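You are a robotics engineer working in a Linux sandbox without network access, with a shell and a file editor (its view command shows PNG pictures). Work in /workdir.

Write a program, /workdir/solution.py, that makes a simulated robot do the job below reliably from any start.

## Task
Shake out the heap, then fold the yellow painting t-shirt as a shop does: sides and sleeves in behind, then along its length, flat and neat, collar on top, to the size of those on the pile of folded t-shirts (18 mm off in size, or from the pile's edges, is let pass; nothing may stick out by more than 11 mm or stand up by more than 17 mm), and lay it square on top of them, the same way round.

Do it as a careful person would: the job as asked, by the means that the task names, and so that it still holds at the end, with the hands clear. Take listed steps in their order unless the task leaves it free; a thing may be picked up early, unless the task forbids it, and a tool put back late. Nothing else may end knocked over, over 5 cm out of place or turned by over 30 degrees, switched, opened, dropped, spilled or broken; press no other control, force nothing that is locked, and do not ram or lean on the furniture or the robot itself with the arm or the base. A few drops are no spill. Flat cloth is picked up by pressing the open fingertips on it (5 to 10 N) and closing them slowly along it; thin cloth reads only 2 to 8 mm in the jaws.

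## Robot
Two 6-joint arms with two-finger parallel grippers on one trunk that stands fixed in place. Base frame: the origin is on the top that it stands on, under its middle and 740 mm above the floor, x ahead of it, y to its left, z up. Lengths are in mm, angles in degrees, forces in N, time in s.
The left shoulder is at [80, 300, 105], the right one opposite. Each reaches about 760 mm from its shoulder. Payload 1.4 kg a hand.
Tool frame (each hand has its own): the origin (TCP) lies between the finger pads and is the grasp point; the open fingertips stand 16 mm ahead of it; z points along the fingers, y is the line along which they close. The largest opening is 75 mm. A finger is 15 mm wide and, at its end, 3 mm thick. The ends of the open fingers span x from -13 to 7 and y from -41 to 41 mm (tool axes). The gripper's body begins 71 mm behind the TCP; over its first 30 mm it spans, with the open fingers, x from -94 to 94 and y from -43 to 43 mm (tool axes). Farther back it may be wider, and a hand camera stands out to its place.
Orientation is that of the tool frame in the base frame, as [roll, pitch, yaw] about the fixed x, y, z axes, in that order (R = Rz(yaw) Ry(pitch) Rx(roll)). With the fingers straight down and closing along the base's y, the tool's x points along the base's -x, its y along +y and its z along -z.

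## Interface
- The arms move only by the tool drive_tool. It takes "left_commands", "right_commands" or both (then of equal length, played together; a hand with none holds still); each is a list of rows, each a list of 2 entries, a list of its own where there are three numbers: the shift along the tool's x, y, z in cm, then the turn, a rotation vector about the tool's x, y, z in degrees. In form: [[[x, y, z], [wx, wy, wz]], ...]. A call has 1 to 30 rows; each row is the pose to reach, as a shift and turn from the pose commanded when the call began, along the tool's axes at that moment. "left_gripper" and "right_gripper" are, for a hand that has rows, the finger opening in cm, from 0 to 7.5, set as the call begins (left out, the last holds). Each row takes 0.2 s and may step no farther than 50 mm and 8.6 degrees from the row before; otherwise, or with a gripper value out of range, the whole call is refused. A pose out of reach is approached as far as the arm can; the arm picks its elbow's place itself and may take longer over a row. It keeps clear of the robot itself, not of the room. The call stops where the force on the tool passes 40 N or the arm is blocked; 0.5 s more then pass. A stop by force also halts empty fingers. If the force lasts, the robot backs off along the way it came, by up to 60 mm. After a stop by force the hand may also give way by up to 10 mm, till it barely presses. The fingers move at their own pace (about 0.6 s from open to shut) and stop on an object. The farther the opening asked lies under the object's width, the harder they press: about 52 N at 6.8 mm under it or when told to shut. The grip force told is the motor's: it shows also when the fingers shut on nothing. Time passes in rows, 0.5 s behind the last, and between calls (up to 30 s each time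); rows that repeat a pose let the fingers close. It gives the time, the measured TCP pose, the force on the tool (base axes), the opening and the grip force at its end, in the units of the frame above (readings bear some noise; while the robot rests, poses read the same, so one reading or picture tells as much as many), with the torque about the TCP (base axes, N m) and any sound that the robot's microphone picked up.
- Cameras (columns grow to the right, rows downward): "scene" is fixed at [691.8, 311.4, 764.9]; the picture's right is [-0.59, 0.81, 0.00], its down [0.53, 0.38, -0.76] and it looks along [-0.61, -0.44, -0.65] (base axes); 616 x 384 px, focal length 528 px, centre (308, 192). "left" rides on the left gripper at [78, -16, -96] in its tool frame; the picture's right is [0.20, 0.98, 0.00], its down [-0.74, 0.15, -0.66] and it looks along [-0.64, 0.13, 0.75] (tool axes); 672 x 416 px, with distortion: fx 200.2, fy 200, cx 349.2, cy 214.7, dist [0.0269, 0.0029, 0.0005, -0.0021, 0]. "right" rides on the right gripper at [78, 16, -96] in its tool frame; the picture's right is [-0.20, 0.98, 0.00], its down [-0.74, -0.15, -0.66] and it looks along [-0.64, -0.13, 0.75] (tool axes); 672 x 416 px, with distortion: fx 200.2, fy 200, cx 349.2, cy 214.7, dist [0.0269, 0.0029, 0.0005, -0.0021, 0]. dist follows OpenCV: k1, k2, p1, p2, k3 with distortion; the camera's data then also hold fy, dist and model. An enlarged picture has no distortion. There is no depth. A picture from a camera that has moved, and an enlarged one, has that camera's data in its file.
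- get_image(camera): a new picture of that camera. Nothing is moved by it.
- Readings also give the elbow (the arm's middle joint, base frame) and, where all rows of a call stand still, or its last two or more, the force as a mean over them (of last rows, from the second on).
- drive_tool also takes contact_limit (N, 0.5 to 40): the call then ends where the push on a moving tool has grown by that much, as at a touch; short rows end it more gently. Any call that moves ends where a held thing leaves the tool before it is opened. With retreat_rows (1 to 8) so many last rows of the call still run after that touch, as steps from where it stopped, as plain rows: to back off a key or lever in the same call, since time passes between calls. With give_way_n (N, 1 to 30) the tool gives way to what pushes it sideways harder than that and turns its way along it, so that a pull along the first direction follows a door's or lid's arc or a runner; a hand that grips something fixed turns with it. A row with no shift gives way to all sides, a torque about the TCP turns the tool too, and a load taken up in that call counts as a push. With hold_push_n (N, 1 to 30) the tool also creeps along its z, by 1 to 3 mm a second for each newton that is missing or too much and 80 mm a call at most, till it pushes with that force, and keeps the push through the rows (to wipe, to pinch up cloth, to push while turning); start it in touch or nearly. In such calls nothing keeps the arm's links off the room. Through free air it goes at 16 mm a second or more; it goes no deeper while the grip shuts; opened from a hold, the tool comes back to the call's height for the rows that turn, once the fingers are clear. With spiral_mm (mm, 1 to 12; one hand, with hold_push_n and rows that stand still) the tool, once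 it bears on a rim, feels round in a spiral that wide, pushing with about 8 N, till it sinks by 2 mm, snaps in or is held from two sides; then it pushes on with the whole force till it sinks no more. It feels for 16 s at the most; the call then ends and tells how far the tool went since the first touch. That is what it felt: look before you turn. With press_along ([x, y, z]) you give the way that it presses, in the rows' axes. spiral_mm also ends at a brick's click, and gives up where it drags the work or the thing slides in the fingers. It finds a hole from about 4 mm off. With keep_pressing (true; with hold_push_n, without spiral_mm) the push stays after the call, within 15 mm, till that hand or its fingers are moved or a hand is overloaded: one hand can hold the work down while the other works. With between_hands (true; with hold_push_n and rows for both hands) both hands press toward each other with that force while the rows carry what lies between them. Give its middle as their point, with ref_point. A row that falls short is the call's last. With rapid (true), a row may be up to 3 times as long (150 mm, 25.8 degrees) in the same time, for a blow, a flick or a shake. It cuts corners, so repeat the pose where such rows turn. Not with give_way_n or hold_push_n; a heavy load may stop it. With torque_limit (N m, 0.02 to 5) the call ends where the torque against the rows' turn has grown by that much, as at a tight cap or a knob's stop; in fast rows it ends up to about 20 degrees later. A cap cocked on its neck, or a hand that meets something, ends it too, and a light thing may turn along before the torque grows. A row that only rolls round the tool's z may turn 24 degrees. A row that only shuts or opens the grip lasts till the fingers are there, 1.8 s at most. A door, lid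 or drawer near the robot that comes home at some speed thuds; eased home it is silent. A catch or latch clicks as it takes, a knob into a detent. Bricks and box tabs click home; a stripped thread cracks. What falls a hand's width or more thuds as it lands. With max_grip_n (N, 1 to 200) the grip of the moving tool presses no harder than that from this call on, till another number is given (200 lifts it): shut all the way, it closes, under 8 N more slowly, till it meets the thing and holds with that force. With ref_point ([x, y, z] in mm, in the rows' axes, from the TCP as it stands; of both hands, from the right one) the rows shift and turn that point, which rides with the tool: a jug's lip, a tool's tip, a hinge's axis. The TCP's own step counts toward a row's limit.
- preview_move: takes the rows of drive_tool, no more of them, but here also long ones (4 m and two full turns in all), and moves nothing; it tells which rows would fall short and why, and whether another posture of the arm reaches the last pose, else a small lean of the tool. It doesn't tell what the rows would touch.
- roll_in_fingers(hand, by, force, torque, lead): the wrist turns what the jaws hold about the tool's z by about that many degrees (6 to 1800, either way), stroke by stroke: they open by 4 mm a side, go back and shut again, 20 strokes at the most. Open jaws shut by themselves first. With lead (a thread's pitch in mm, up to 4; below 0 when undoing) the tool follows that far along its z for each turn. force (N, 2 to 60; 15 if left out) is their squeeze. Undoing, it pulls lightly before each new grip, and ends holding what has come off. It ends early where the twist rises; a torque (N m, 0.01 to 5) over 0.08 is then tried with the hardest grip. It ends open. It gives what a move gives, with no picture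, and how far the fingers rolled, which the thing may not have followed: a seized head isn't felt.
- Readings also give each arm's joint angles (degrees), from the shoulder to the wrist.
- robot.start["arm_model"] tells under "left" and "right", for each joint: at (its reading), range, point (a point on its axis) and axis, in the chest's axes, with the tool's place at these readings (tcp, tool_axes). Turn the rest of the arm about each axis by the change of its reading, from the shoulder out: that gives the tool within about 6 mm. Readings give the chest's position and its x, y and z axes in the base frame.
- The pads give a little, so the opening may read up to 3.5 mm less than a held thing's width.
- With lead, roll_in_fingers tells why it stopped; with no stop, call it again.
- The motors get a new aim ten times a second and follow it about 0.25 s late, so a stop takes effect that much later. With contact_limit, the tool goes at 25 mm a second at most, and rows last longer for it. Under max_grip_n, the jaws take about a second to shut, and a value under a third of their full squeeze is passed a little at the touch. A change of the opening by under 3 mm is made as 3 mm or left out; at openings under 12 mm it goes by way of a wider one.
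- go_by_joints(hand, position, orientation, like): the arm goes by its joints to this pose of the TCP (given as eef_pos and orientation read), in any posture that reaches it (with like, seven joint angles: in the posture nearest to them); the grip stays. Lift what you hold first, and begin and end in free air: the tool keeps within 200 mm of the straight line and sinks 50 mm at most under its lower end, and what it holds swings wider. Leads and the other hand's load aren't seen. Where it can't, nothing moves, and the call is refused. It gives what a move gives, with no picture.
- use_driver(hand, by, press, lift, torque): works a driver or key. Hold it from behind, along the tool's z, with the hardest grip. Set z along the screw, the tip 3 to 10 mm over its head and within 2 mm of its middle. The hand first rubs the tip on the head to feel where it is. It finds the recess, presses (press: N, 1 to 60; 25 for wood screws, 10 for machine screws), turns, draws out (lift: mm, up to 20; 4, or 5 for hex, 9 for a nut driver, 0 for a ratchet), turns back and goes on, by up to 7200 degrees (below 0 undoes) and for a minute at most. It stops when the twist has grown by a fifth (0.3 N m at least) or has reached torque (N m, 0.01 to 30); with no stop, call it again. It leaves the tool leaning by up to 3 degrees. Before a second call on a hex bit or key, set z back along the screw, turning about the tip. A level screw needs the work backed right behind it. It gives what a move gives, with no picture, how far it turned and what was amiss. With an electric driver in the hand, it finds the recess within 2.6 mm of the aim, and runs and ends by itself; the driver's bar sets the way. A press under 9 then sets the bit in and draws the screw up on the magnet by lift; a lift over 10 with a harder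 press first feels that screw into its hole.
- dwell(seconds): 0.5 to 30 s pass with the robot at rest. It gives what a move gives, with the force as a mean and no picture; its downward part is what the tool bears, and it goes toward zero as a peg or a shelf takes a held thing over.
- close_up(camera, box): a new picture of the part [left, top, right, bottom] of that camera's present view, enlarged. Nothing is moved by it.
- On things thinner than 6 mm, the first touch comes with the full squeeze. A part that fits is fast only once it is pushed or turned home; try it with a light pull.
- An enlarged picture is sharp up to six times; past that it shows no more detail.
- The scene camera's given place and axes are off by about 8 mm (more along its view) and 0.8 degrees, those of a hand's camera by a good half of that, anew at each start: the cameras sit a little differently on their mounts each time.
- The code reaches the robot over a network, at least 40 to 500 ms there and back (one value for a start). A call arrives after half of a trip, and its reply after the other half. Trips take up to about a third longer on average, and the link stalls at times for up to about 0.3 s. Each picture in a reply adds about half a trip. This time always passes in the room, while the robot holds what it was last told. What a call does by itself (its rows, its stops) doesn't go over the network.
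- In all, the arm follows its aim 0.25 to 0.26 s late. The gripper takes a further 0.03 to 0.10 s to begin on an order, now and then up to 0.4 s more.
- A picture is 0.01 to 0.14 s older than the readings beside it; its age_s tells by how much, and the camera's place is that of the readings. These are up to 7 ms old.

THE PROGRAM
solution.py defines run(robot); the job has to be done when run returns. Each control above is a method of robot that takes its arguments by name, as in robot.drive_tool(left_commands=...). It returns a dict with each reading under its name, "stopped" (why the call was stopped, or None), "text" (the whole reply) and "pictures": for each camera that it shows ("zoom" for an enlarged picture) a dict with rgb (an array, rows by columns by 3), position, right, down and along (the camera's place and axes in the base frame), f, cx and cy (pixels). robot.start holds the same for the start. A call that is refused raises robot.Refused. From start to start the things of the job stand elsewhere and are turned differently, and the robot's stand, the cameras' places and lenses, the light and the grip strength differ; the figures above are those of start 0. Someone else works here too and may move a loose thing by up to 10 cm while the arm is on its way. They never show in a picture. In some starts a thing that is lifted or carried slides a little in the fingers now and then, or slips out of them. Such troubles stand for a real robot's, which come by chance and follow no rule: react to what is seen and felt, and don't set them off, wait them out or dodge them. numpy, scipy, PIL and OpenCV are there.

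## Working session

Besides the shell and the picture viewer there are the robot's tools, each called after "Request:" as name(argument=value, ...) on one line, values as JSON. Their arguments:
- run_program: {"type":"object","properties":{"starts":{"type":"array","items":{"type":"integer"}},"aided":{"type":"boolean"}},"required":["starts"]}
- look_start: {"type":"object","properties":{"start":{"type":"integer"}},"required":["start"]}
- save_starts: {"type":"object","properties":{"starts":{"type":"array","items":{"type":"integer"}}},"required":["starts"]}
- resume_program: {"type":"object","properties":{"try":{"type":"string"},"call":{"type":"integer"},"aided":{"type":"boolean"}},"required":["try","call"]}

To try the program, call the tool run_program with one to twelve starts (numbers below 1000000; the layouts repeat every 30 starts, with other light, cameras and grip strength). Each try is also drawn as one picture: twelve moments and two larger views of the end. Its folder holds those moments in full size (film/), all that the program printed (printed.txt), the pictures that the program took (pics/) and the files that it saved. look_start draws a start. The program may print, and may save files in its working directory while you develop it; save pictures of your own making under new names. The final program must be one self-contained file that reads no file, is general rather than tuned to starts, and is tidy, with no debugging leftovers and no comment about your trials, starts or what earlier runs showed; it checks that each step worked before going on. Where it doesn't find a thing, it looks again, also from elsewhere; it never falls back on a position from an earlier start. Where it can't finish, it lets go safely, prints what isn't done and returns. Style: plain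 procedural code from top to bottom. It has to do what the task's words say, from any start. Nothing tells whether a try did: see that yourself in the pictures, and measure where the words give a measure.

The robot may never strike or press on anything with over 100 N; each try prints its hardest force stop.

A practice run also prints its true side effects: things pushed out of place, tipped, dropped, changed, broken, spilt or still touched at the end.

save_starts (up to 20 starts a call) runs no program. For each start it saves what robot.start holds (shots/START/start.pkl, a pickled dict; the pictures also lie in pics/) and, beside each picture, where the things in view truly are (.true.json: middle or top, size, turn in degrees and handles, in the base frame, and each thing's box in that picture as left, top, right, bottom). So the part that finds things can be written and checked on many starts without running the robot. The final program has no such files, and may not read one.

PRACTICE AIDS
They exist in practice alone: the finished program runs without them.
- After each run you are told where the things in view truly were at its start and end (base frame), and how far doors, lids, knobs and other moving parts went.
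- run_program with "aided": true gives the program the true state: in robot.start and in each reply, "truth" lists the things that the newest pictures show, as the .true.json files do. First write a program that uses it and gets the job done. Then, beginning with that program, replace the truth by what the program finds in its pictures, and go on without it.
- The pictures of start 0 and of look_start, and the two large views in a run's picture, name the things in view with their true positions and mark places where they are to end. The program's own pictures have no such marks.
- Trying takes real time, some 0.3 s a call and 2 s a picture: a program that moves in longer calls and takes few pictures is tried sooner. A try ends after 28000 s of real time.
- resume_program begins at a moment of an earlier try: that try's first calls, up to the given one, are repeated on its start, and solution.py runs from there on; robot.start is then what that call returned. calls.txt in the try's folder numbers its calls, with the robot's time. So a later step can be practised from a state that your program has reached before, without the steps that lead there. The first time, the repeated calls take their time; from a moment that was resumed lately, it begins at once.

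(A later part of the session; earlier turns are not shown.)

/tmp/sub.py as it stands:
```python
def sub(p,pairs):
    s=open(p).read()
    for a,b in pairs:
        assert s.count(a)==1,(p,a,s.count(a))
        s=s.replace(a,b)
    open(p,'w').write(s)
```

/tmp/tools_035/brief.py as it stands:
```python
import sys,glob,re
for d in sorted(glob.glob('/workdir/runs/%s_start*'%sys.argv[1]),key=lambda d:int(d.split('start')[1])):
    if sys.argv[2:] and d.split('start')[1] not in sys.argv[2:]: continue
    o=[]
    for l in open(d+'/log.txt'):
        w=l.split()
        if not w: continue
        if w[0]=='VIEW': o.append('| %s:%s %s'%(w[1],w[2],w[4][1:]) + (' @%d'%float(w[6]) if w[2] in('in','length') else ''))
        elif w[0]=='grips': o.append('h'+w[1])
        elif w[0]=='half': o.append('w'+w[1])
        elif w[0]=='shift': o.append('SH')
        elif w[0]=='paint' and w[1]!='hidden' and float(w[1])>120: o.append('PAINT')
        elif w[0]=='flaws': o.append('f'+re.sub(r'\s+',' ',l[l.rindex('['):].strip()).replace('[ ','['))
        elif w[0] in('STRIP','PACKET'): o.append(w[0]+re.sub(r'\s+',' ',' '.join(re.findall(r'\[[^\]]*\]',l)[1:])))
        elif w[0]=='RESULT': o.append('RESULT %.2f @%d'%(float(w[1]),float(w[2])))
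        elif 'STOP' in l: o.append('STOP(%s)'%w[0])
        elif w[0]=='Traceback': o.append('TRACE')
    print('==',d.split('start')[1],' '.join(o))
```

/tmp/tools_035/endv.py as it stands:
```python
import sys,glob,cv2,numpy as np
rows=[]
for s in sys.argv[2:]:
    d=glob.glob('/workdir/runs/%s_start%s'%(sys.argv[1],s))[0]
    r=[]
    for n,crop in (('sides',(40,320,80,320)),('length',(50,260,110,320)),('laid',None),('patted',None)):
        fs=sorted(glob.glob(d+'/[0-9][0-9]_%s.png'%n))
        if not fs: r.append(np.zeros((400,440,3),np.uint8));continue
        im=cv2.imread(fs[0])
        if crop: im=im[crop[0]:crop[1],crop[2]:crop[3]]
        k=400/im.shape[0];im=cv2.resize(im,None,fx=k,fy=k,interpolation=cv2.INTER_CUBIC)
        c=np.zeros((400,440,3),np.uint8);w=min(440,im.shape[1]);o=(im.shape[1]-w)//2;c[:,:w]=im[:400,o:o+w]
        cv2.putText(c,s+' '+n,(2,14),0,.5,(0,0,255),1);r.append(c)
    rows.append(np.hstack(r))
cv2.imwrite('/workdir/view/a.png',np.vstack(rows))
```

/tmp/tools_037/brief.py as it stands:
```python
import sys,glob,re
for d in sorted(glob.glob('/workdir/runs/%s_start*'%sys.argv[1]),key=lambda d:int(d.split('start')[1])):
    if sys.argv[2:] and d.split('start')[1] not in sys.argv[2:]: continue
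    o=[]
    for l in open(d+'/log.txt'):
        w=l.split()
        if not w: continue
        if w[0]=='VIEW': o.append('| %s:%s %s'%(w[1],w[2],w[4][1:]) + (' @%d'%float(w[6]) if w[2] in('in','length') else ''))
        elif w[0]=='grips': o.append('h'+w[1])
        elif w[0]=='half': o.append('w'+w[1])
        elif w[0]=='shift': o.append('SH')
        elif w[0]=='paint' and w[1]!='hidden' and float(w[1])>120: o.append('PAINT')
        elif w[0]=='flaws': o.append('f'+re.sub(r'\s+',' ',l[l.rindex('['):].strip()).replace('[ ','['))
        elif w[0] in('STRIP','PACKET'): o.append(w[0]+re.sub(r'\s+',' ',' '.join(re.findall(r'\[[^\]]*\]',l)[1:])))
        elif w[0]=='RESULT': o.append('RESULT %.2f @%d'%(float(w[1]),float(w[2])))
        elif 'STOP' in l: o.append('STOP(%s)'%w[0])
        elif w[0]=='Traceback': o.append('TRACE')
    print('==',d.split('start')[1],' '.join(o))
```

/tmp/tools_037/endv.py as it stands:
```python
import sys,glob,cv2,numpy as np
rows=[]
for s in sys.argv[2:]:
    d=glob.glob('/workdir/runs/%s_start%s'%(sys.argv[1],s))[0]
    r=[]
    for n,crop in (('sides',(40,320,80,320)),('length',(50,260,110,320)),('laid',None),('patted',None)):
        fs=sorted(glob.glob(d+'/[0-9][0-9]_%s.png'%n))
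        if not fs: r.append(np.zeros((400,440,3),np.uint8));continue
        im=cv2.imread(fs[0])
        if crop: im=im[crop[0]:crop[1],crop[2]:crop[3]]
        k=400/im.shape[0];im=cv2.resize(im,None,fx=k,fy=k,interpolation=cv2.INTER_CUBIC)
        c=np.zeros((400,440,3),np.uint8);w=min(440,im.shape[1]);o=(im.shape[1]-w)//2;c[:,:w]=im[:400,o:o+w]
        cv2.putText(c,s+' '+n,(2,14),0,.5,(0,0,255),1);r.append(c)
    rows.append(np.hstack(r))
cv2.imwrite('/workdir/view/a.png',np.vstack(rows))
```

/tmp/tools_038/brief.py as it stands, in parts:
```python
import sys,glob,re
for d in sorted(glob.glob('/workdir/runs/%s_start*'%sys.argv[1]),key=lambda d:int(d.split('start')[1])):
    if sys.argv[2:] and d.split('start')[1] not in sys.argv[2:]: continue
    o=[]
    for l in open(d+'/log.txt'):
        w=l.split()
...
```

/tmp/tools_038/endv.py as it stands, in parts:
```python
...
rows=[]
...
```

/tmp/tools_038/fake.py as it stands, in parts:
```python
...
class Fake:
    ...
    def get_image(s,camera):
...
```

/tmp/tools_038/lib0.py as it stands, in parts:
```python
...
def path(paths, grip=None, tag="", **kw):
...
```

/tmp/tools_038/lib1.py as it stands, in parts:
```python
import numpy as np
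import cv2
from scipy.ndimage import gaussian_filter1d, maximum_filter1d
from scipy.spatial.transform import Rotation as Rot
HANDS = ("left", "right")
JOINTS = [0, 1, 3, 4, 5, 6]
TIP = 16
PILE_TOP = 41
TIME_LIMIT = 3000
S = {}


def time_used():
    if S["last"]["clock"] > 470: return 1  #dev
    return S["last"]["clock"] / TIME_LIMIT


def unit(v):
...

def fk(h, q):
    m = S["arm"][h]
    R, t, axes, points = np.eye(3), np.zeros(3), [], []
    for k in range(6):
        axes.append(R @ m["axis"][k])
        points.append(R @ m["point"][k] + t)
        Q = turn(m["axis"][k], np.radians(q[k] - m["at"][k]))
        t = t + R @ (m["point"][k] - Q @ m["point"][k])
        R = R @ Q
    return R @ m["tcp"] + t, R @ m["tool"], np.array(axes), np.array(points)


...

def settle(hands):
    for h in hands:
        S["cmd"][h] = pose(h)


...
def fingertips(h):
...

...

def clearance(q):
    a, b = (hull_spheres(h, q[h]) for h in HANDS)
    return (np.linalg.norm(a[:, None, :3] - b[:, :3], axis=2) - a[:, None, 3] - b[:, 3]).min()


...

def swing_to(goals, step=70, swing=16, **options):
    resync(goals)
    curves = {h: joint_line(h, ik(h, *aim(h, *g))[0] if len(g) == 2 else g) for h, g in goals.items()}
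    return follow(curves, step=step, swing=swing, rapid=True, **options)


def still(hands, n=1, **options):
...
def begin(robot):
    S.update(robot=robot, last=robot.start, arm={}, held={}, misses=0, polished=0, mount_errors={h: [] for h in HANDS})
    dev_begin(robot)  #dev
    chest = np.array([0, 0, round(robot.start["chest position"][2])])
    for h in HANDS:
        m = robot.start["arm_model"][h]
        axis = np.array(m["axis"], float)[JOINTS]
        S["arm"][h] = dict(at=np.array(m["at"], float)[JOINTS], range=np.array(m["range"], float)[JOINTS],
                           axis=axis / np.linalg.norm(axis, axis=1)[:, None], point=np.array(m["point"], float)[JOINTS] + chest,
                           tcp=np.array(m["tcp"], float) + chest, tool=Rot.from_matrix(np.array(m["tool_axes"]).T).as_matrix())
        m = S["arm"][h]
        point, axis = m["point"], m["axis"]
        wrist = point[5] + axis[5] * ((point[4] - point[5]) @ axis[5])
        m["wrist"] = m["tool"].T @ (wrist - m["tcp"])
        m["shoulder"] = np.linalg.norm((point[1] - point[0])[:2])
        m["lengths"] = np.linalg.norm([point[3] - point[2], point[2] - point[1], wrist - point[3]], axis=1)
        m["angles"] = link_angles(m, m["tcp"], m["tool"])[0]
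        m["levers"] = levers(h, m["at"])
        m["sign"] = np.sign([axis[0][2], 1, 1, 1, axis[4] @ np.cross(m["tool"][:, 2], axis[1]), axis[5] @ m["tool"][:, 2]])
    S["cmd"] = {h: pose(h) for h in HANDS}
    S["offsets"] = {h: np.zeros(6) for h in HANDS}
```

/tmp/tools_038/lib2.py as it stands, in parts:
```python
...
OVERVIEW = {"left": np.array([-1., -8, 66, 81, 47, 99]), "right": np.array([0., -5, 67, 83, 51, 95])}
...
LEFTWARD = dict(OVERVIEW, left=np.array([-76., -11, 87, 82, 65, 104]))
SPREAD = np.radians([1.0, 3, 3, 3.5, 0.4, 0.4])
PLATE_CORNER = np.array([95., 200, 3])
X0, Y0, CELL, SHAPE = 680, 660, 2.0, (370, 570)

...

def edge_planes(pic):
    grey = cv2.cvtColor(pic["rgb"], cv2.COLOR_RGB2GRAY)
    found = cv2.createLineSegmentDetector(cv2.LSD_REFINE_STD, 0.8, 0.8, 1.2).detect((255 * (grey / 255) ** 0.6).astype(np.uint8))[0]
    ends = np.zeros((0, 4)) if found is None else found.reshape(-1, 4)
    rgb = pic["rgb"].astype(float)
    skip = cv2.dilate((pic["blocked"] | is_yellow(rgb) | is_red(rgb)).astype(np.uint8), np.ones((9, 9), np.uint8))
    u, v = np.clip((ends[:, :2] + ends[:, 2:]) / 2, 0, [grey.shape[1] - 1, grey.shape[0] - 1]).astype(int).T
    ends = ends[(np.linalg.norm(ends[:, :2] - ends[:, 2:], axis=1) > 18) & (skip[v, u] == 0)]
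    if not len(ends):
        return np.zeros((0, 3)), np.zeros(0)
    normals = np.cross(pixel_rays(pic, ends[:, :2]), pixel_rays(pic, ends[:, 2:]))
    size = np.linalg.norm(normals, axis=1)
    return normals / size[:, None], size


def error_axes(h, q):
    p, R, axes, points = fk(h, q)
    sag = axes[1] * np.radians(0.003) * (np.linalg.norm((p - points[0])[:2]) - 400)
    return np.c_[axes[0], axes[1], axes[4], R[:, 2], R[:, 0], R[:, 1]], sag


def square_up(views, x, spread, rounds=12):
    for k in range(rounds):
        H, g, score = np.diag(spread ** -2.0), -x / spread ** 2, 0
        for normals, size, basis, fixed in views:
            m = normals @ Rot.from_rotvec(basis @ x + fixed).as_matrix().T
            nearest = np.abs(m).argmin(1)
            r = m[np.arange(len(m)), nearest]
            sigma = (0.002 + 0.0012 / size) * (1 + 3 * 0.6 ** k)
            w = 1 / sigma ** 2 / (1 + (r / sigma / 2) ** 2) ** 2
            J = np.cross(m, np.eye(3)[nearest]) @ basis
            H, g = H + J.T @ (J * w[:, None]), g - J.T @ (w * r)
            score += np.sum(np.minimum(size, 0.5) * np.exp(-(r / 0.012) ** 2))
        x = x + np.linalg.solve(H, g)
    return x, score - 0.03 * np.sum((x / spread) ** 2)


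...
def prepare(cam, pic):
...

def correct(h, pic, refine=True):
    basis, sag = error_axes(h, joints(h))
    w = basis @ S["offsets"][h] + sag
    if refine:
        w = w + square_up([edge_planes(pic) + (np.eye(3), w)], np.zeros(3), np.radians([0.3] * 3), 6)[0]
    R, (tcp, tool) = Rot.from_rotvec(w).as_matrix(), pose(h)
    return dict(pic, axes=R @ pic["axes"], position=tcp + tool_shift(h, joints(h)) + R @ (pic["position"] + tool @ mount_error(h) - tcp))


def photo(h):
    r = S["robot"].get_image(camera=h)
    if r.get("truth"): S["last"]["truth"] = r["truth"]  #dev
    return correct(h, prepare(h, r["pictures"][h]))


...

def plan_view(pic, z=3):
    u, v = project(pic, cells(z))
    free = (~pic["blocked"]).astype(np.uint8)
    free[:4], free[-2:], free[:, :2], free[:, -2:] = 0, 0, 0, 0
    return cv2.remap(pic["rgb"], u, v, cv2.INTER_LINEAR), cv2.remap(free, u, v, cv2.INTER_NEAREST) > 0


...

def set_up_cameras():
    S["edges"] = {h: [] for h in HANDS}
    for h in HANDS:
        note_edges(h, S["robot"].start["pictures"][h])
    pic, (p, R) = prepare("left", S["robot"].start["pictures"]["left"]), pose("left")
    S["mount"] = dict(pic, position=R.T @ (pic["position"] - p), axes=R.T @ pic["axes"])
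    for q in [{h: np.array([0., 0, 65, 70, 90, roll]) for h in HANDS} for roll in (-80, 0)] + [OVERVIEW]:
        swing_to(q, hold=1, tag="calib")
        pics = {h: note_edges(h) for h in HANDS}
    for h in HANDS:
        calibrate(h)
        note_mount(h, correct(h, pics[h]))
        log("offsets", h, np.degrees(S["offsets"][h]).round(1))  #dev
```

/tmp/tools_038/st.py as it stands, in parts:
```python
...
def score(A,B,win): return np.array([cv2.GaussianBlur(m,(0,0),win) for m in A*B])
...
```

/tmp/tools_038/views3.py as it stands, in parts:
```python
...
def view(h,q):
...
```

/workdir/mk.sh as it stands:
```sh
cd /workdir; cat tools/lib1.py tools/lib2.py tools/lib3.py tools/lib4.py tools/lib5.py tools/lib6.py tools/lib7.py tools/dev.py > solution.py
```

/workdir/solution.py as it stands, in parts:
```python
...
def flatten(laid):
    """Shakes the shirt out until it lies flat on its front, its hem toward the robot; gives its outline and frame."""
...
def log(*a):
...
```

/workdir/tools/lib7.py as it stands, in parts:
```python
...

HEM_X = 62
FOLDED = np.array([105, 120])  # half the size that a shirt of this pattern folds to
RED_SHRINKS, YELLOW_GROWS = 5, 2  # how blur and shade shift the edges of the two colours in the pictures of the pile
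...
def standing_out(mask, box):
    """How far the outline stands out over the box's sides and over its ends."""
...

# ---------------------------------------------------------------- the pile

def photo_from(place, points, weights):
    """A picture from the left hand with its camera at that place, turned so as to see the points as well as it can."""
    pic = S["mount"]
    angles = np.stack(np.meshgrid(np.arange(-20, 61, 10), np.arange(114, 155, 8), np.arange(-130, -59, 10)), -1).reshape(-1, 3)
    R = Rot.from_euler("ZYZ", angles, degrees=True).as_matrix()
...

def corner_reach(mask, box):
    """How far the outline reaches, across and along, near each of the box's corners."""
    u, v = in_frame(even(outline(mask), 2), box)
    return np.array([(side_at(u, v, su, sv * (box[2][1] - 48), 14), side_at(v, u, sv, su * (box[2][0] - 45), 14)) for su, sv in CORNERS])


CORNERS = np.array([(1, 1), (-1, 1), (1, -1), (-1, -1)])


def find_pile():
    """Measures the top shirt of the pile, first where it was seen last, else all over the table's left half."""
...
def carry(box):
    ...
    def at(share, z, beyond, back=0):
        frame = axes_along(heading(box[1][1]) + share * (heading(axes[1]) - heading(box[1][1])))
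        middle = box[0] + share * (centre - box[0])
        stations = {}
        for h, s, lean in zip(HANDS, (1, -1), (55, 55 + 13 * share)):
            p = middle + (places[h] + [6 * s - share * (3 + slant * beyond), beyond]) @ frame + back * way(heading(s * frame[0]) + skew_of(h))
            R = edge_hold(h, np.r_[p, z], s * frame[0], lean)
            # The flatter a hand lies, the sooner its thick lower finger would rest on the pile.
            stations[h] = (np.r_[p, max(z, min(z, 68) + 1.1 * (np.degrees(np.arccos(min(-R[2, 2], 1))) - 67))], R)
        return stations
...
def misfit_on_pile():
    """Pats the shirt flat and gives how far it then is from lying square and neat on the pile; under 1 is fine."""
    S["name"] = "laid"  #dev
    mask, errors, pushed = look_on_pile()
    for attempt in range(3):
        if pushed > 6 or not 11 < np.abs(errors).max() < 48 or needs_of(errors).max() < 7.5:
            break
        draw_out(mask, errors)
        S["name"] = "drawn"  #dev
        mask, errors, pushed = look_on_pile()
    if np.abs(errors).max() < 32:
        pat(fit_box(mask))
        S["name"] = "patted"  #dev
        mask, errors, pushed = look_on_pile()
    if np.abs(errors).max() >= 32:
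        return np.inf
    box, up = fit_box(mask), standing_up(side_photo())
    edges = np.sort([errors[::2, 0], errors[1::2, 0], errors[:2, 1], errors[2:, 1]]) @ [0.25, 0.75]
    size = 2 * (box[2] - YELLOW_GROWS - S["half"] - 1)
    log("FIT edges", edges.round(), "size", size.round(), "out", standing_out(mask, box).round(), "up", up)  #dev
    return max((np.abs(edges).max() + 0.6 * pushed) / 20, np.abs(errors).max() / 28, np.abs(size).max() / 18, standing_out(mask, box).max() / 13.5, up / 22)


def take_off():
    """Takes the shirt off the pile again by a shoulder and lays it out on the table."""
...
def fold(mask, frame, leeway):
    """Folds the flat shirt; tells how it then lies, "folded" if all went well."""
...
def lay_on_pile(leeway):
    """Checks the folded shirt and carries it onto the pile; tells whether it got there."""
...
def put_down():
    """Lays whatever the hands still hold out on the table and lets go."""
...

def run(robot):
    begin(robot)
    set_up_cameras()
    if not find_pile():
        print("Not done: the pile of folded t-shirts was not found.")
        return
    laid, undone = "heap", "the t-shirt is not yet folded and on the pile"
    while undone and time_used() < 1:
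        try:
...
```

```bash
cd /workdir; python3 tools/brief.py 039 | cut -c1-1200; python3 tools/endv.py 039 244 248 249 255 266 268
```

```text
== 244 | 3:heap .15 | 4:heap .16 | 5:one .25 h0.41 w209 | 6:corners .47 h0.24 w207 | 7:corners .62 h0.97 w176 | 8:in .81 @137 PAINT h0 w176 | 9:side .75 h1 w155 | 10:in .80 @192 f[1.6 -1.3 1.1 0. 1.5 2.5 0.8] h0 w223 | 11:top .73 h0.6 w173 | 12:in .91 @241 f[0.2 -0.1 1.1 0. -1.1 0.1 0.2] | 13:body .68 | 14:sleeve .59 | 15:sides .52 STRIP[208 252] [ 4. 209.] | 17:length .28 @332 PACKET[213 239] [7. 4.] RESULT 0.91 @443 | 23:one .17
== 245 | 3:heap .16 | 4:one .25 h0.02 w194 | 5:corners .38 h0.31 w158 | 6:in .48 @114 h0.0 w208 | 7:corners .77 SH | 8:corners .70 h0.04 w145 | 9:corners .68 h0.46 w214 | 10:corners .65 h0.02 w172 | 11:corners .61 h0.35 w147 | 12:in .72 @295 h0.36 w110 | 13:corners .64 h0.47 w237 | 14:corners .73 h0.55 w168 | 15:in .89 @396 PAINT h0 w188 | 16:side .76 h1 w171 | 17:in .83 @462 f[0.6 -0.3 0. 0. 2.6 1.5 0.7] h0 w254
== 248 | 3:heap .16 | 4:one .28 h0.0 w214 | 5:corners .76 h0.77 w160 | 6:in .86 @119 f[0.6 -0.4 0. 0. 1.2 1.1 1.1] h0 w256 | 7:top .74 h0.6 w171 | 8:in .94 @178 f[0.1 -0.1 0. 0. -1.3 0.2 0.3] | 9:body .68 | 10:sleeve .60 | 11:sides .52 STRIP[208 252] [ 13. 209.] | 13:length .28 @291 PACKET[206 243] [4. 5.] RESULT 0.48 @414
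== 249 | 3:heap .17 | 4:one .24 h0.07 w259 | 5:corners .64 h0.97 w177 | 6:in .86 @112 PAINT h0 w195 | 7:side .73 h1 w169 | 8:in .81 @176 f[1.3 -1.1 0. 0. 1.3 1.5 0.8] h0 w254 | 9:top .73 h0.6 w169 | 10:in .91 @232 f[0.3 0. 0. 0. -0.7 0.6 0.2] | 11:body .69 | 12:sleeve .61 | 13:sides .53 STRIP[205 256] [ 9. 207.] | 15:length .27 @332 PACKET[206 238] [8. 7.] STOP(scoop) RESULT inf @446
== 255 | 3:heap .17 | 4:one .27 h0.02 w177 | 5:corners .72 h0.06 w176 | 6:corners .71 SH | 7:corners .72 h0.65 | 8:one .36 h0.09 w164 | 9:corners .70 h0.0 w216 | 10:corners .59 h0.61 w165 | 11:in .80 @236 f[0.7 -0.6 1.1 0. -0.5 0.2 0.6] h0 w231 | 12:top .71 h0.6 w172 | 13:in .81 @290 f[0.4 -0.3 0. 0. -1.7 0.1 0.4] | 14:body .68 | 15:sleeve .59 | 16:sides .51 STRIP[205 257] [ 4. 211.] | 18:length .29 @392 PACKET[203 255] [9. 5.] RESULT 0.59 @528
== 256 | 3:heap .16 | 4:one .29 h0.03 w191 | 5:corners .46 h0.18 w162 | 6:in .56 @103 PAINT h0 w188 | 7:side .58 h1 w165 | 8:in .70 @169 f[2.4 -2.7 1.1 0. 1.5 3.4 0.2] h0 w231 | 9:top .72 h0.6 w173 | 10:in .89 @226 f[0.2 -0.4 0. 0. -0.8 0.1 0. ] | 11:body .69 | 12:sleeve .60 | 13:sides .54 STRIP[210 260] [ 7. 205.] | 15:length .27 @331 PACKET[207 234] [8. 2.] RESULT 0.83 @478
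== 259 | 3:heap .15 | 4:one .27 h0.0 w205 | 5:corners .70 h0.98 w187 | 6:in .86 @103 PAINT h0 w159 | 7:side .68 h1 w143 | 8:in .79 @163 f[2.7 -1.5 0. 0. 1.6 3.1 0.5] h0 w243 | 9:top .66 h0.6 w174 | 10:in .91 @216 f[0.6 0. 0. 0. -0.9 0. 0.1] | 11:body .67 | 12:sleeve .61 | 13:sides .52 STRIP[203 254] [ 5. 217.] | 15:length .26 @310 PACKET[200 237] [6. 3.] STOP(scoop) RESULT 0.57 @434
== 262 | 4:heap .17 | 5:one .26 h0.0 w210 | 6:corners .59 h0.98 w174 | 7:in .87 @122 PAINT h0 w175 | 8:side .74 h1 w154 | 9:in .80 @193 f[1.1 -0.9 0. 0. 2.8 2.9 0. ] h0 w253 | 10:top .71 h0.6 w171 | 11:in .91 @255 f[0.2 -0.1 0. 0. -0.3 0.3 0. ] | 12:body .67 | 13:sleeve .58 | 14:sides .52 STRIP[210 257] [ 1. 209.] | 16:length .27 @366 PACKET[204 242] [4. 6.] RESULT 0.56 @494
== 263 | 3:heap .16 | 4:one .26 h0.02 w227 | 5:corners .32 h0.0 w214 | 6:corners .38 h0.58 w160 | 7:in .79 @136 PAINT h0 w192 | 8:side .69 h1 w134 | 9:in .68 @200 h0.35 w140 | 10:corners .58 h0.02 w200 | 11:corners .72 SH | 12:corners .64 h0.84 w160 | 13:in .83 @316 PAINT h0 w202 | 14:side .76 h1 w162 | 15:in .77 @385 f[0.8 -0.9 1.1 0. 0.9 4.8 0.3] h0 w239 | 16:top .72 h0.6 w168 | 17:in .84 @448 f[0.3 -0.5 0. 0. 0.3 0.6 0.3] | 18:body .65 | 19:sleeve .58 | 20:sides .49 STRIP[204 239] [ 4. 212.] | 22:length .26 @554 PACKET[197 238] [6. 7.] RESULT 0.30 @724
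== 266 | 3:heap .14 | 4:one .28 h0.01 w231 | 5:corners .30 h0.0 w241 | 6:corners .47 h0.0 w212 | 7:corners .74 SH | 8:corners .65 h0.47 w155 | 9:in .75 @170 f[1.6 -1.2 0. 0. 3.1 2.5 0.2] h0 w242 | 10:top .72 h0.6 w170 | 11:in .93 @225 f[0.7 -0.1 0. 0. -0.6 0. 0.2] | 12:body .71 | 13:sleeve .62 | 14:sides .52 STRIP[206 251] [ 7. 208.] | 16:length .26 @323 PACKET[204 231] [9. 6.] STOP(scoop) RESULT 0.82 @447
== 267 | 3:heap .16 | 4:heap .16 | 5:one .27 h0.01 w250 | 6:corners .56 h0.0 w254 | 7:corners .62 h0.98 w176 | 8:in .88 @135 PAINT h0 w192 | 9:side .72 h1 w169 | 10:in .81 @194 f[1.7 -1.2 1.1 0. 0.8 3.5 1.1] h0 w221 | 11:top .76 h0.6 w172 | 12:in .93 @245 f[0.4 -0.1 0. 0. -1. 0.1 0. ] | 13:body .65 | 14:sleeve .56 | 15:sides .50 STRIP[203 253] [ 10. 208.] | 17:length .28 @339 PACKET[206 244] [4. 9.] RESULT 0.63 @493
== 268 | 3:heap .15 | 4:one .30 h0.03 w227 | 5:corners .72 h0.99 w174 | 6:in .88 @93 PAINT h0 w175 | 7:side .75 h1 w151 | 8:in .66 @151 f[2.7 -2.7 1.1 9. 1.7 5.7 0.8] h0 w144 | 9:top .64 h0.6 w152 | 10:in .82 @206 f[1.2 -1. 1.1 0. -0.2 6.2 0.5] h0 w233 | 11:top .74 h0.6 w169 | 12:in .89 @258 f[0.5 -0.3 0. 0. -0.4 0.3 0. ] | 13:body .67 | 14:sleeve .57 | 15:sides .52 STRIP[209 258] [ 4. 205.] | 17:length .26 @346 PACKET[203 238] [8. 9.] RESULT 0.54 @471
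```

View /workdir/view/a.png

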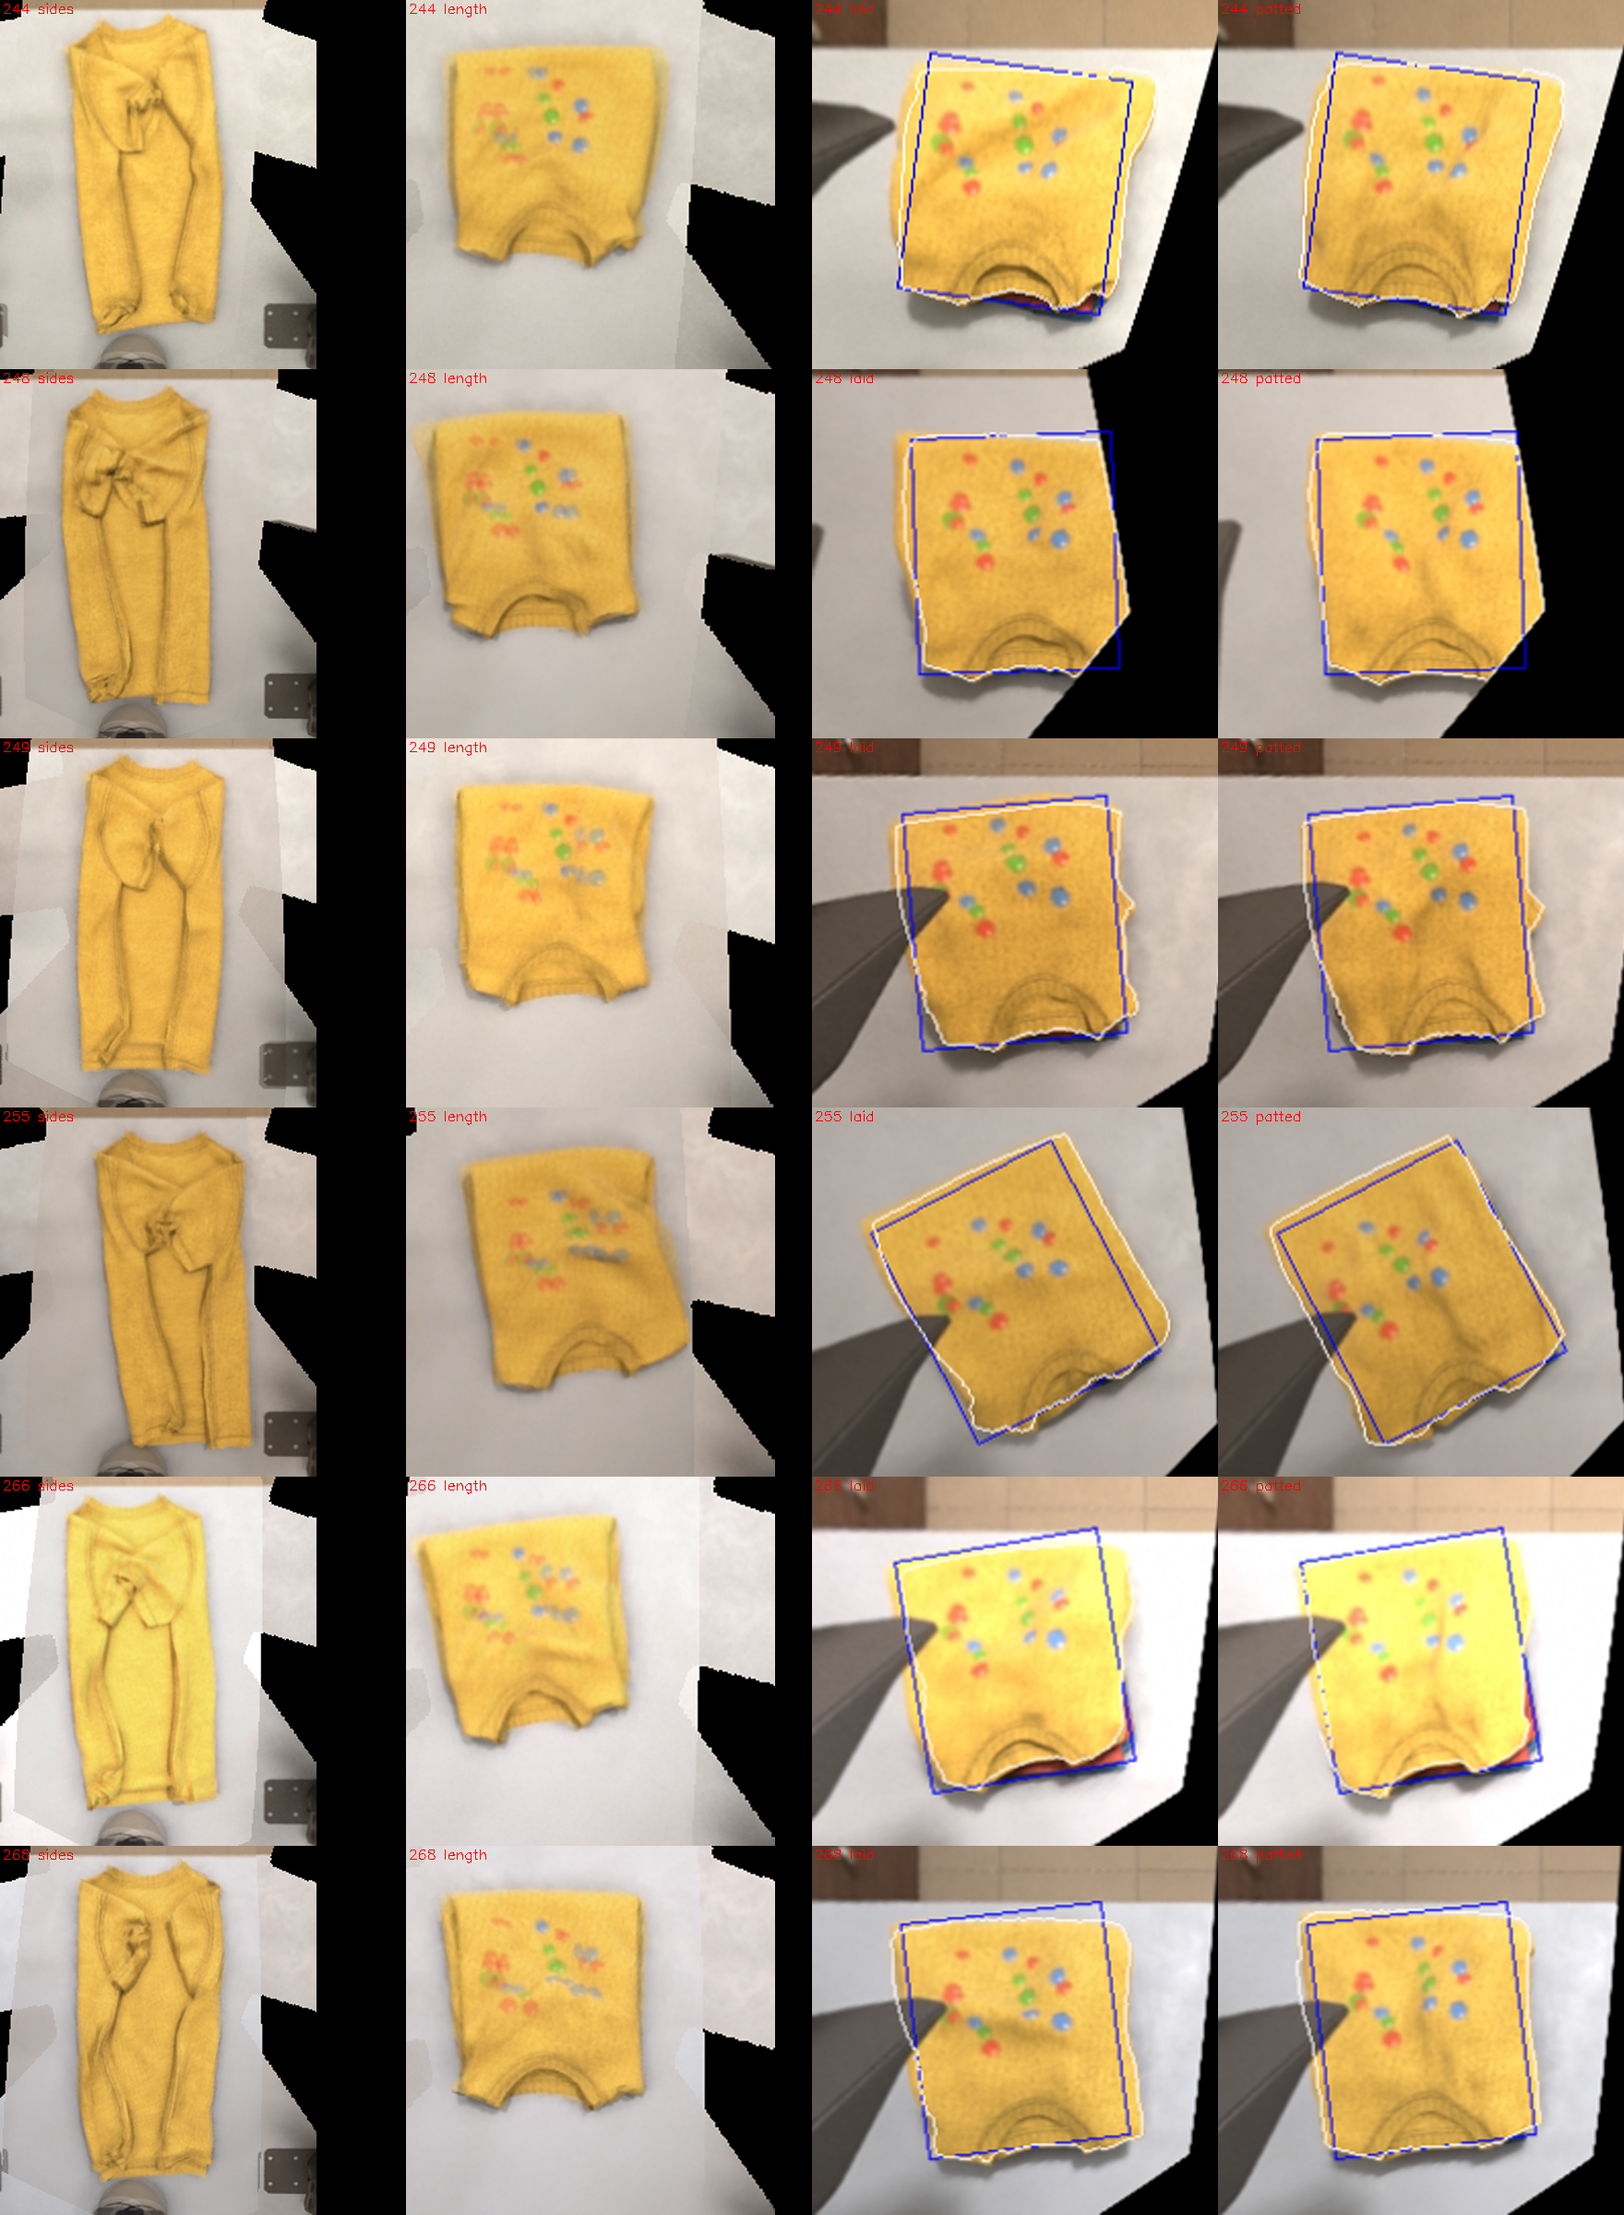

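```bash
cd /workdir; cp -r tools /tmp/tools_039; python3 - <<'E'
import sys;sys.path.insert(0,'/tmp')
from sub import sub
sub('tools/lib1.py',[('''import numpy as np
import cv2
''','''"""Shakes out the yellow t-shirt, folds it as a shop does and lays it square on the pile of folded t-shirts.

Lengths are in mm and angles in degrees, in the base frame. The hands' cameras give plan pictures of the table.
The shirt is shaken out till it lies flat on its front, its sides and sleeves are turned in, its collar end is
laid over its hem, and both hands carry it onto the pile. Each step is checked; one that went wrong is done anew.
"""
import time

import cv2
import numpy as np
'''),
('''TIP = 16
PILE_TOP = 41
TIME_LIMIT = 3000
S = {}


def time_used():
    if S["last"]["clock"] > 470: return 1  #dev
    return S["last"]["clock"] / TIME_LIMIT

''','''TIP = 16  # how far the fingertips stand ahead of the TCP
PILE_TOP = 41  # the height of two folded shirts
ROBOT_SECONDS, REAL_SECONDS = 3000, 23000
S = {}  # the robot, its last reply and command, and what has been measured


def time_used():
    """The share of the time allowed for the job that has gone by."""
    return max(S["last"]["clock"] / ROBOT_SECONDS, (time.time() - S["began"]) / REAL_SECONDS)


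# ---------------------------------------------------------------- the arms
'''),
('S.update(robot=robot, last=robot.start, arm={}','S.update(robot=robot, last=robot.start, began=time.time(), arm={}'),
('def fk(h, q):\n','def fk(h, q):\n    """The tool\'s place and axes at these joint angles, and the joints\' axes with a point on each."""\n'),
('def settle(hands):\n','def settle(hands):\n    """After a stop, the pose commanded is the one measured."""\n'),
('def clearance(q):\n','def clearance(q):\n    """The gap between the two arms at these joint angles."""\n'),
('def swing_to(goals, step=70, swing=16, **options):\n','def swing_to(goals, step=70, swing=16, **options):\n    """A quick move through free air, straight in the joints; goals are joint angles or poses of the fingertips."""\n'),
])
sub('tools/lib2.py',[('''    r = S["robot"].get_image(camera=h)
    if r.get("truth"): S["last"]["truth"] = r["truth"]  #dev
    return correct(h, prepare(h, r["pictures"][h]))''','''    return correct(h, prepare(h, S["robot"].get_image(camera=h)["pictures"][h]))'''),
('def edge_planes(pic):\n','def edge_planes(pic):\n    """For each straight edge of the room in the picture, the plane through it and the camera, and its length."""\n'),
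('def error_axes(h, q):\n','def error_axes(h, q):\n    """The axes about which the offsets of joints and mount turn the camera, and the turn that the arm\'s sag adds."""\n'),
('def square_up(views, x, spread, rounds=12):\n','def square_up(views, x, spread, rounds=12):\n    """Refines the offsets x so that the room\'s edges run along the base\'s axes; gives them with a score."""\n'),
('def correct(h, pic, refine=True):\n','def correct(h, pic, refine=True):\n    """The picture with its camera\'s place and axes as they truly are."""\n'),
('def plan_view(pic, z=3):\n','def plan_view(pic, z=3):\n    """The picture as a plan of the level z, and which cells of it are in view."""\n'),
('def set_up_cameras():\n','def set_up_cameras():\n    """Finds the offsets of each arm and its camera from pictures of the room in a few postures."""\n'),
('SPREAD = np.radians([1.0, 3, 3, 3.5, 0.4, 0.4])','SPREAD = np.radians([1.0, 3, 3, 3.5, 0.4, 0.4])  # how large the offsets of four joints and the mount may be'),
('PLATE_CORNER = np.array([95., 200, 3])','PLATE_CORNER = np.array([95., 200, 3])  # of the left arm\'s base plate'),
('X0, Y0, CELL, SHAPE = 680, 660, 2.0, (370, 570)','X0, Y0, CELL, SHAPE = 680, 660, 2.0, (370, 570)  # the grid of the plan pictures'),
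])
sub('tools/lib7.py',[("share * (3 + slant * beyond)","share * (1 + slant * beyond)"),
("HEM_X = 62\n","HEM_X = 62  # with its hem here, the shirt lies clear of both the robot's post and the table's edge\n"),
('''def corner_reach(mask, box):''','''CORNERS_PLACEHOLDER'''),
('''

CORNERS = np.array([(1, 1), (-1, 1), (1, -1), (-1, -1)])
''',''),
('CORNERS_PLACEHOLDER','def corner_reach(mask, box):'),
('''# ---------------------------------------------------------------- the pile

''','''# ---------------------------------------------------------------- the pile

CORNERS = np.array([(1, 1), (-1, 1), (1, -1), (-1, -1)])


'''),
('''    edges = np.sort([errors[::2, 0], errors[1::2, 0], errors[:2, 1], errors[2:, 1]]) @ [0.25, 0.75]
    size = 2 * (box[2] - YELLOW_GROWS - S["half"] - 1)
    log("FIT edges", edges.round(), "size", size.round(), "out", standing_out(mask, box).round(), "up", up)  #dev
    return max((np.abs(edges).max() + 0.6 * pushed) / 20, np.abs(errors).max() / 28, np.abs(size).max() / 18, standing_out(mask, box).max() / 13.5, up / 22)
''','''    edges = np.abs(np.sort([errors[::2, 0], errors[1::2, 0], errors[:2, 1], errors[2:, 1]]) @ [0.25, 0.75]).max() + 0.6 * pushed
    size = 2 * np.abs(box[2] - YELLOW_GROWS - S["half"] - 1).max()
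    out = standing_out(mask, box).max()
    print(f"On the pile: {edges:.0f} mm off its edges, {size:.0f} mm off in size, sticking out by {out:.0f} mm, standing up by {up:.0f} mm.")
    return max(edges / 20, np.abs(errors).max() / 28, size / 18, out / 13.5, up / 22)
'''),
])
s=open('tools/lib7.py').read()
s=s[:s.index('def run(robot):')]+'''def fold_onto_pile():
    """Shakes out, folds and lays the shirt, anew where a step went wrong; tells what is left undone."""
    laid = "heap"
    while time_used() < 1:
        try:
            flat = flatten(laid)
            if not flat:
                return "the t-shirt was not found or would not lie flat, so it is not folded and not on the pile"
            leeway = 1 + 0.35 * time_used()
            laid = fold(*flat, leeway)
            if laid != "folded":
                continue
            laid, S["held"], S["polished"] = "heap", {}, 0
            if not lay_on_pile(leeway):
                put_down()
                continue
            # While there is time to begin anew, only a shirt that lies well within the limits is left.
            if misfit_on_pile() < min(0.62 + 0.45 * time_used(), 1):
                return None
            if time_used() > 0.87:
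                return "the t-shirt lies on the pile, but not as neat and square as asked"
            print("That is not neat enough; the t-shirt is taken off and folded anew.")
            take_off()
            laid = "one"
        except (S["robot"].Refused, ValueError, TypeError, LookupError, cv2.error) as trouble:
            print(f"A step failed ({trouble}); the t-shirt is put down and taken up anew.")
            put_down()
            laid = "heap"
    return "the t-shirt is not folded and not on the pile"


def run(robot):
    begin(robot)
    try:
        set_up_cameras()
        undone = fold_onto_pile() if find_pile() else "the pile of folded t-shirts was not found, so the t-shirt is not folded"
        swing_to(OVERVIEW, grip=75)
    except robot.Refused as refusal:
        settle(HANDS)
        still(HANDS, 3, grip=75)
        undone = f"a move was refused ({refusal}), so the t-shirt may not lie folded on the pile"
    print(f"Not done: {undone}." if undone else "Done: the t-shirt lies folded on the pile.")
'''
open('tools/lib7.py','w').write(s)
E
cat > final.py <<'E'
import re
s=''.join(open('tools/lib%d.py'%k).read() for k in range(1,8))
s=''.join(l for l in s.splitlines(True) if not l.rstrip().endswith('#dev'))
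s=re.sub(r', tag="[a-z]+"','',s)
s=re.sub(r'\n{4,}','\n\n\n',s)
open('solution.py','w').write(s)
E
python3 final.py; python3 -m pyflakes solution.py; grep -nE "tag|dev|log\(|show\(|truth|snap|tr\(\)|\"name\"" solution.py; wc solution.py; python3 - <<'E'
import ast,re,builtins
s=open('/workdir/solution.py').read();t=ast.parse(s)
names=[n.id for n in ast.walk(t) if isinstance(n,ast.Name) and isinstance(n.ctx,ast.Load)]
defs=[n.name for n in t.body if isinstance(n,ast.FunctionDef)]
print('dups',[d for d in set(defs) if defs.count(d)>1])
print('unused',[d for d in defs if d not in names])
tops=[x.id for n in t.body if isinstance(n,ast.Assign) for x in ast.walk(n) if isinstance(x,ast.Name) and isinstance(x.ctx,ast.Store)]
print('unused consts',[d for d in tops if d not in names])
known=set(defs+tops+dir(builtins)+[a.asname or a.name for n in t.body if isinstance(n,(ast.Import,ast.ImportFrom)) for a in n.names])
for f in t.body:
    if isinstance(f,ast.FunctionDef):
        st={n.id for n in ast.walk(f) if isinstance(n,ast.Name) and isinstance(n.ctx,ast.Store)}|{a.arg for n in ast.walk(f) if isinstance(n,ast.arguments) for a in n.args+[x for x in (n.vararg,n.kwarg) if x]}|{n.name for n in ast.walk(f) if isinstance(n,(ast.FunctionDef,ast.ExceptHandler)) and n is not f}
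        ld={n.id for n in ast.walk(f) if isinstance(n,ast.Name) and isinstance(n.ctx,ast.Load)}
        if ld-st-known: print(f.name,'undefined',ld-st-known)
        if st-ld-{'_',None}: print(f.name,'unused locals',st-ld-{'_',None})
print([ (i+1,len(l)) for i,l in enumerate(s.splitlines()) if len(l)>150])
E
cat tools/lib5.py
```

```text
473:    light = np.log(cv2.remap(pic["rgb"], u, v, cv2.INTER_LINEAR).max(-1) + np.float32(10))
952:    return np.minimum(cv2.morphologyEx(np.log(rgb[..., 0] + np.float32(10)), cv2.MORPH_BLACKHAT, disc(3)), 0.3) * inner, inner.astype(np.float32)
1650:    dark = cv2.morphologyEx(np.log(rgb[..., :2] + np.float32(10)), cv2.MORPH_BLACKHAT, np.ones((1, 7), np.uint8)).min(-1)
 1724 11673 81676 solution.py
dups []
unused []
unused consts []
look unused locals {'attempt'}
hem_grips unused locals {'jaw'}
paint_area unused locals {'b'}
fold_sleeves unused locals {'attempt'}
find_pile unused locals {'attempt'}
scoop unused locals {'attempt'}
misfit_on_pile unused locals {'attempt'}
lay_on_pile unused locals {'attempt'}
[(184, 153), (277, 152), (1121, 177)]


# Half of the flat shirt, across and along from the middle of its hem, and its hem corners, cuffs and shoulders.
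HALF = np.array([(0, 0), (172, 0), (172, 285), (222, 272), (268, 362), (176, 462), (58, 486), (0, 470)], np.float32)
MARKS = np.array([(172, 0), (-172, 0), (255, 335), (-255, 335), (176, 455), (-176, 455)], float)
# How near a hold by two of these marks (or by any other place, last) comes to a flat shirt.
WORTH = np.array([[0.0, 1.0, 0.5, 0.3, 0.5, 0.3, 0.15],
                  [1.0, 0.0, 0.3, 0.5, 0.3, 0.5, 0.15],
                  [0.5, 0.3, 0.0, 0.7, 0.0, 0.6, 0.2],
                  [0.3, 0.5, 0.7, 0.0, 0.6, 0.0, 0.2],
                  [0.5, 0.3, 0.0, 0.6, 0.0, 0.5, 0.15],
                  [0.3, 0.5, 0.6, 0.0, 0.5, 0.0, 0.15],
                  [0.15, 0.15, 0.2, 0.2, 0.15, 0.15, 0.05]])


def pattern(step, least, most):
    """Places on the flat shirt that lie between least and most from its edge."""
    shape = np.vstack([HALF, HALF[-2:0:-1] * np.float32([-1, 1])])
    grid = np.stack(np.meshgrid(np.arange(-270.0, 271, step), np.arange(0.0, 490, step)), -1).reshape(-1, 2)
    return grid[[least <= cv2.pointPolygonTest(shape, tuple(p), True) < most for p in grid]]


def hung(points, a, b, span, depth):
    """Where places of the flat shirt come to lie, along and below the line of two grips, when it hangs by a and b."""
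    e, length = unit(b - a), np.linalg.norm(b - a)
    along, below = (points - a) @ e, (points - a) @ [-e[1], e[0]]
    beyond = along - np.clip(along, 0, length)
    return np.c_[(along - beyond) * span / length + 0.4 * beyond, depth * np.sqrt(below ** 2 + 0.7 * beyond ** 2)]


def creases(rgb, mask):
    inner = cv2.erode(mask.astype(np.uint8), disc(4))
    return np.minimum(cv2.morphologyEx(np.log(rgb[..., 0] + np.float32(10)), cv2.MORPH_BLACKHAT, disc(3)), 0.3) * inner, inner.astype(np.float32)


def guess_marks(rgb, mask, corners, held):
    """Fits the hanging pattern to a shirt that was laid down from two grips: the likely places of its marks, with weights."""
    start, span = held["left"], np.linalg.norm(held["right"] - held["left"])
    e = unit(held["right"] - start)
    axes = np.array([e, np.sign((mask_points(mask).mean(0) - start) @ [e[1], -e[0]]) * np.array([e[1], -e[0]])])
    grid = np.float32(to_cell(start + np.stack(np.meshgrid(np.arange(-120, 720, 10), np.arange(-10, 550, 10)), -1) @ axes))
    seen = cv2.remap(mask.astype(np.uint8), grid, None, cv2.INTER_NEAREST)
    seen[0] = 0
    dark, inner = (cv2.GaussianBlur(im, (0, 0), 5) for im in creases(rgb, mask))
    rough = cv2.remap(dark / (inner + 0.05), grid, None, cv2.INTER_LINEAR)
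    rough = (rough - rough[seen > 0].mean()) / rough[seen > 0].std() * seen

    def draw(points):
        im = np.zeros(seen.shape, np.uint8)
        im[tuple(np.clip(np.int32(np.round((points + [120, 10]) / 10)), 0, [83, 55]).T[::-1])] = 1
        return cv2.morphologyEx(im, cv2.MORPH_CLOSE, np.ones((3, 3), np.uint8)) > 0

    def distance(im):
        return np.minimum(cv2.distanceTransform(np.uint8(im == 0), cv2.DIST_L2, 3), 6)
    cloth, spots, outside = pattern(10, 2, 999), pattern(27, 4, 40), distance(seen)
    sleeve = np.abs(cloth[:, 0]) > 176
    costs, places = [], []
    for a in spots[spots[:, 0] >= 0]:
        for b in spots[np.abs(np.linalg.norm(spots - a, axis=1) - span) < 62]:
            for depth in (0.7, 0.8, 0.9):
                points, marks = hung(cloth, a, b, span, depth), start + hung(MARKS, a, b, span, depth) @ axes
                body, upper = draw(points[~sleeve]), draw(points[sleeve | (cloth[:, 1] > 330)])
                costs.append(2.5 * outside[body & ~upper].sum() + (outside - 1.2 * rough)[upper].sum() + 1.35 * distance(body | upper)[seen > 0].sum()
                             + 1.9 * np.minimum(np.linalg.norm(marks[:2, None] - corners, axis=2).min(1), 70).sum()
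                             + 0.4 * abs(np.linalg.norm(b - a) - span) + 870 * depth)
                places.append(marks)
    if not costs:
        return np.zeros((0, 6, 2)), np.zeros(0)
    best = np.argsort(costs)[:150]
    weights = np.exp((min(costs) - np.array(costs)[best]) / 100)
    return np.array(places)[best], weights / weights.sum()


def bend_between(edge, a, b):
    """How far the shorter stretch of the outline between two of its places strays from a straight line."""
    i, j = (np.argmin(np.linalg.norm(edge - p, axis=1)) for p in (a, b))
    stretch = min(np.split(np.roll(edge, -i, 0), [(j - i) % len(edge)]), key=len)
    return np.ptp(np.vstack([stretch, a, b]) @ way(heading(b - a) + 90))


def promising_pairs(rgb, mask, held, repeat):
    """Pairs of the outline's corners, the best to lift by first: (corner, corner, chance that they are the hem's).

    The pair that was held last counts only by the share repeat."""
    edge = even(outline(mask))
    corners = edge[corner_indices(edge, 9, 35)]
    hull = cv2.approxPolyDP(cv2.convexHull(edge.astype(np.float32)), 12, True)[:, 0]
    corners = np.array(list(corners) + [p for p in hull if not any(np.linalg.norm(p - c) < 40 for c in corners)], float)
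    gaps = np.linalg.norm(corners[:, None] - corners, axis=2)
    worth, hem = 0.2 * gaps / 500, 0 * gaps
    if len(held) == 2:
        places, weights = guess_marks(rgb, mask, corners, held)
        away = np.linalg.norm(places[:, None] - corners[:, None], axis=3)
        near = np.exp(-(away / 75) ** 2 - (away - away.min(1, keepdims=True)) / 25)
        share = np.concatenate([near, np.full(near.shape[:2] + (1,), 0.12)], 2)
        share /= share.sum(2, keepdims=True)
        worth = 0.3 * worth + np.einsum("k,kia,ab,kjb->ij", weights, share, WORTH, share, optimize=True)
        hem = np.einsum("k,ki,kj->ij", weights, share[..., 0], share[..., 1])
        hem = hem + hem.T
    again = np.array([any(np.linalg.norm(c - p) < 70 for p in held.values()) for c in corners])
    bulk = np.sum(np.linalg.norm(mask_points(mask) - corners[:, None], axis=2) < 50, 1) * CELL ** 2
    sharp = np.clip(1.5 - bulk / 3500, 0.4, 1)
    worth = (worth - hem) * np.outer(sharp, sharp)
    pairs = []
    for i, j in zip(*np.nonzero(np.triu(gaps > 215))):
        a, b, both_again = corners[i], corners[j], again[i] and again[j]
        straight = abs(gaps[i, j] - 330) < 50 and like_hem(mask, a, b)
        odds = (hem[i, j] + 0.03) ** 1.26 * np.exp(6.1 + 2.3 * straight + 1.3 * both_again - max(gaps[i, j] - 350, 0) / 9
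                                                   - min(bend_between(edge, a, b), 100) / 28 - max(bulk[i], bulk[j]) / 740)
        chance = odds / (1 + odds)
        pairs.append(((worth[i, j] * (1 - chance) + chance) * (repeat if both_again else 1), a, b, chance))
    return [pair[1:] for pair in sorted(pairs, key=lambda pair: -pair[0])]
python3.13: No module named pyflakes
```

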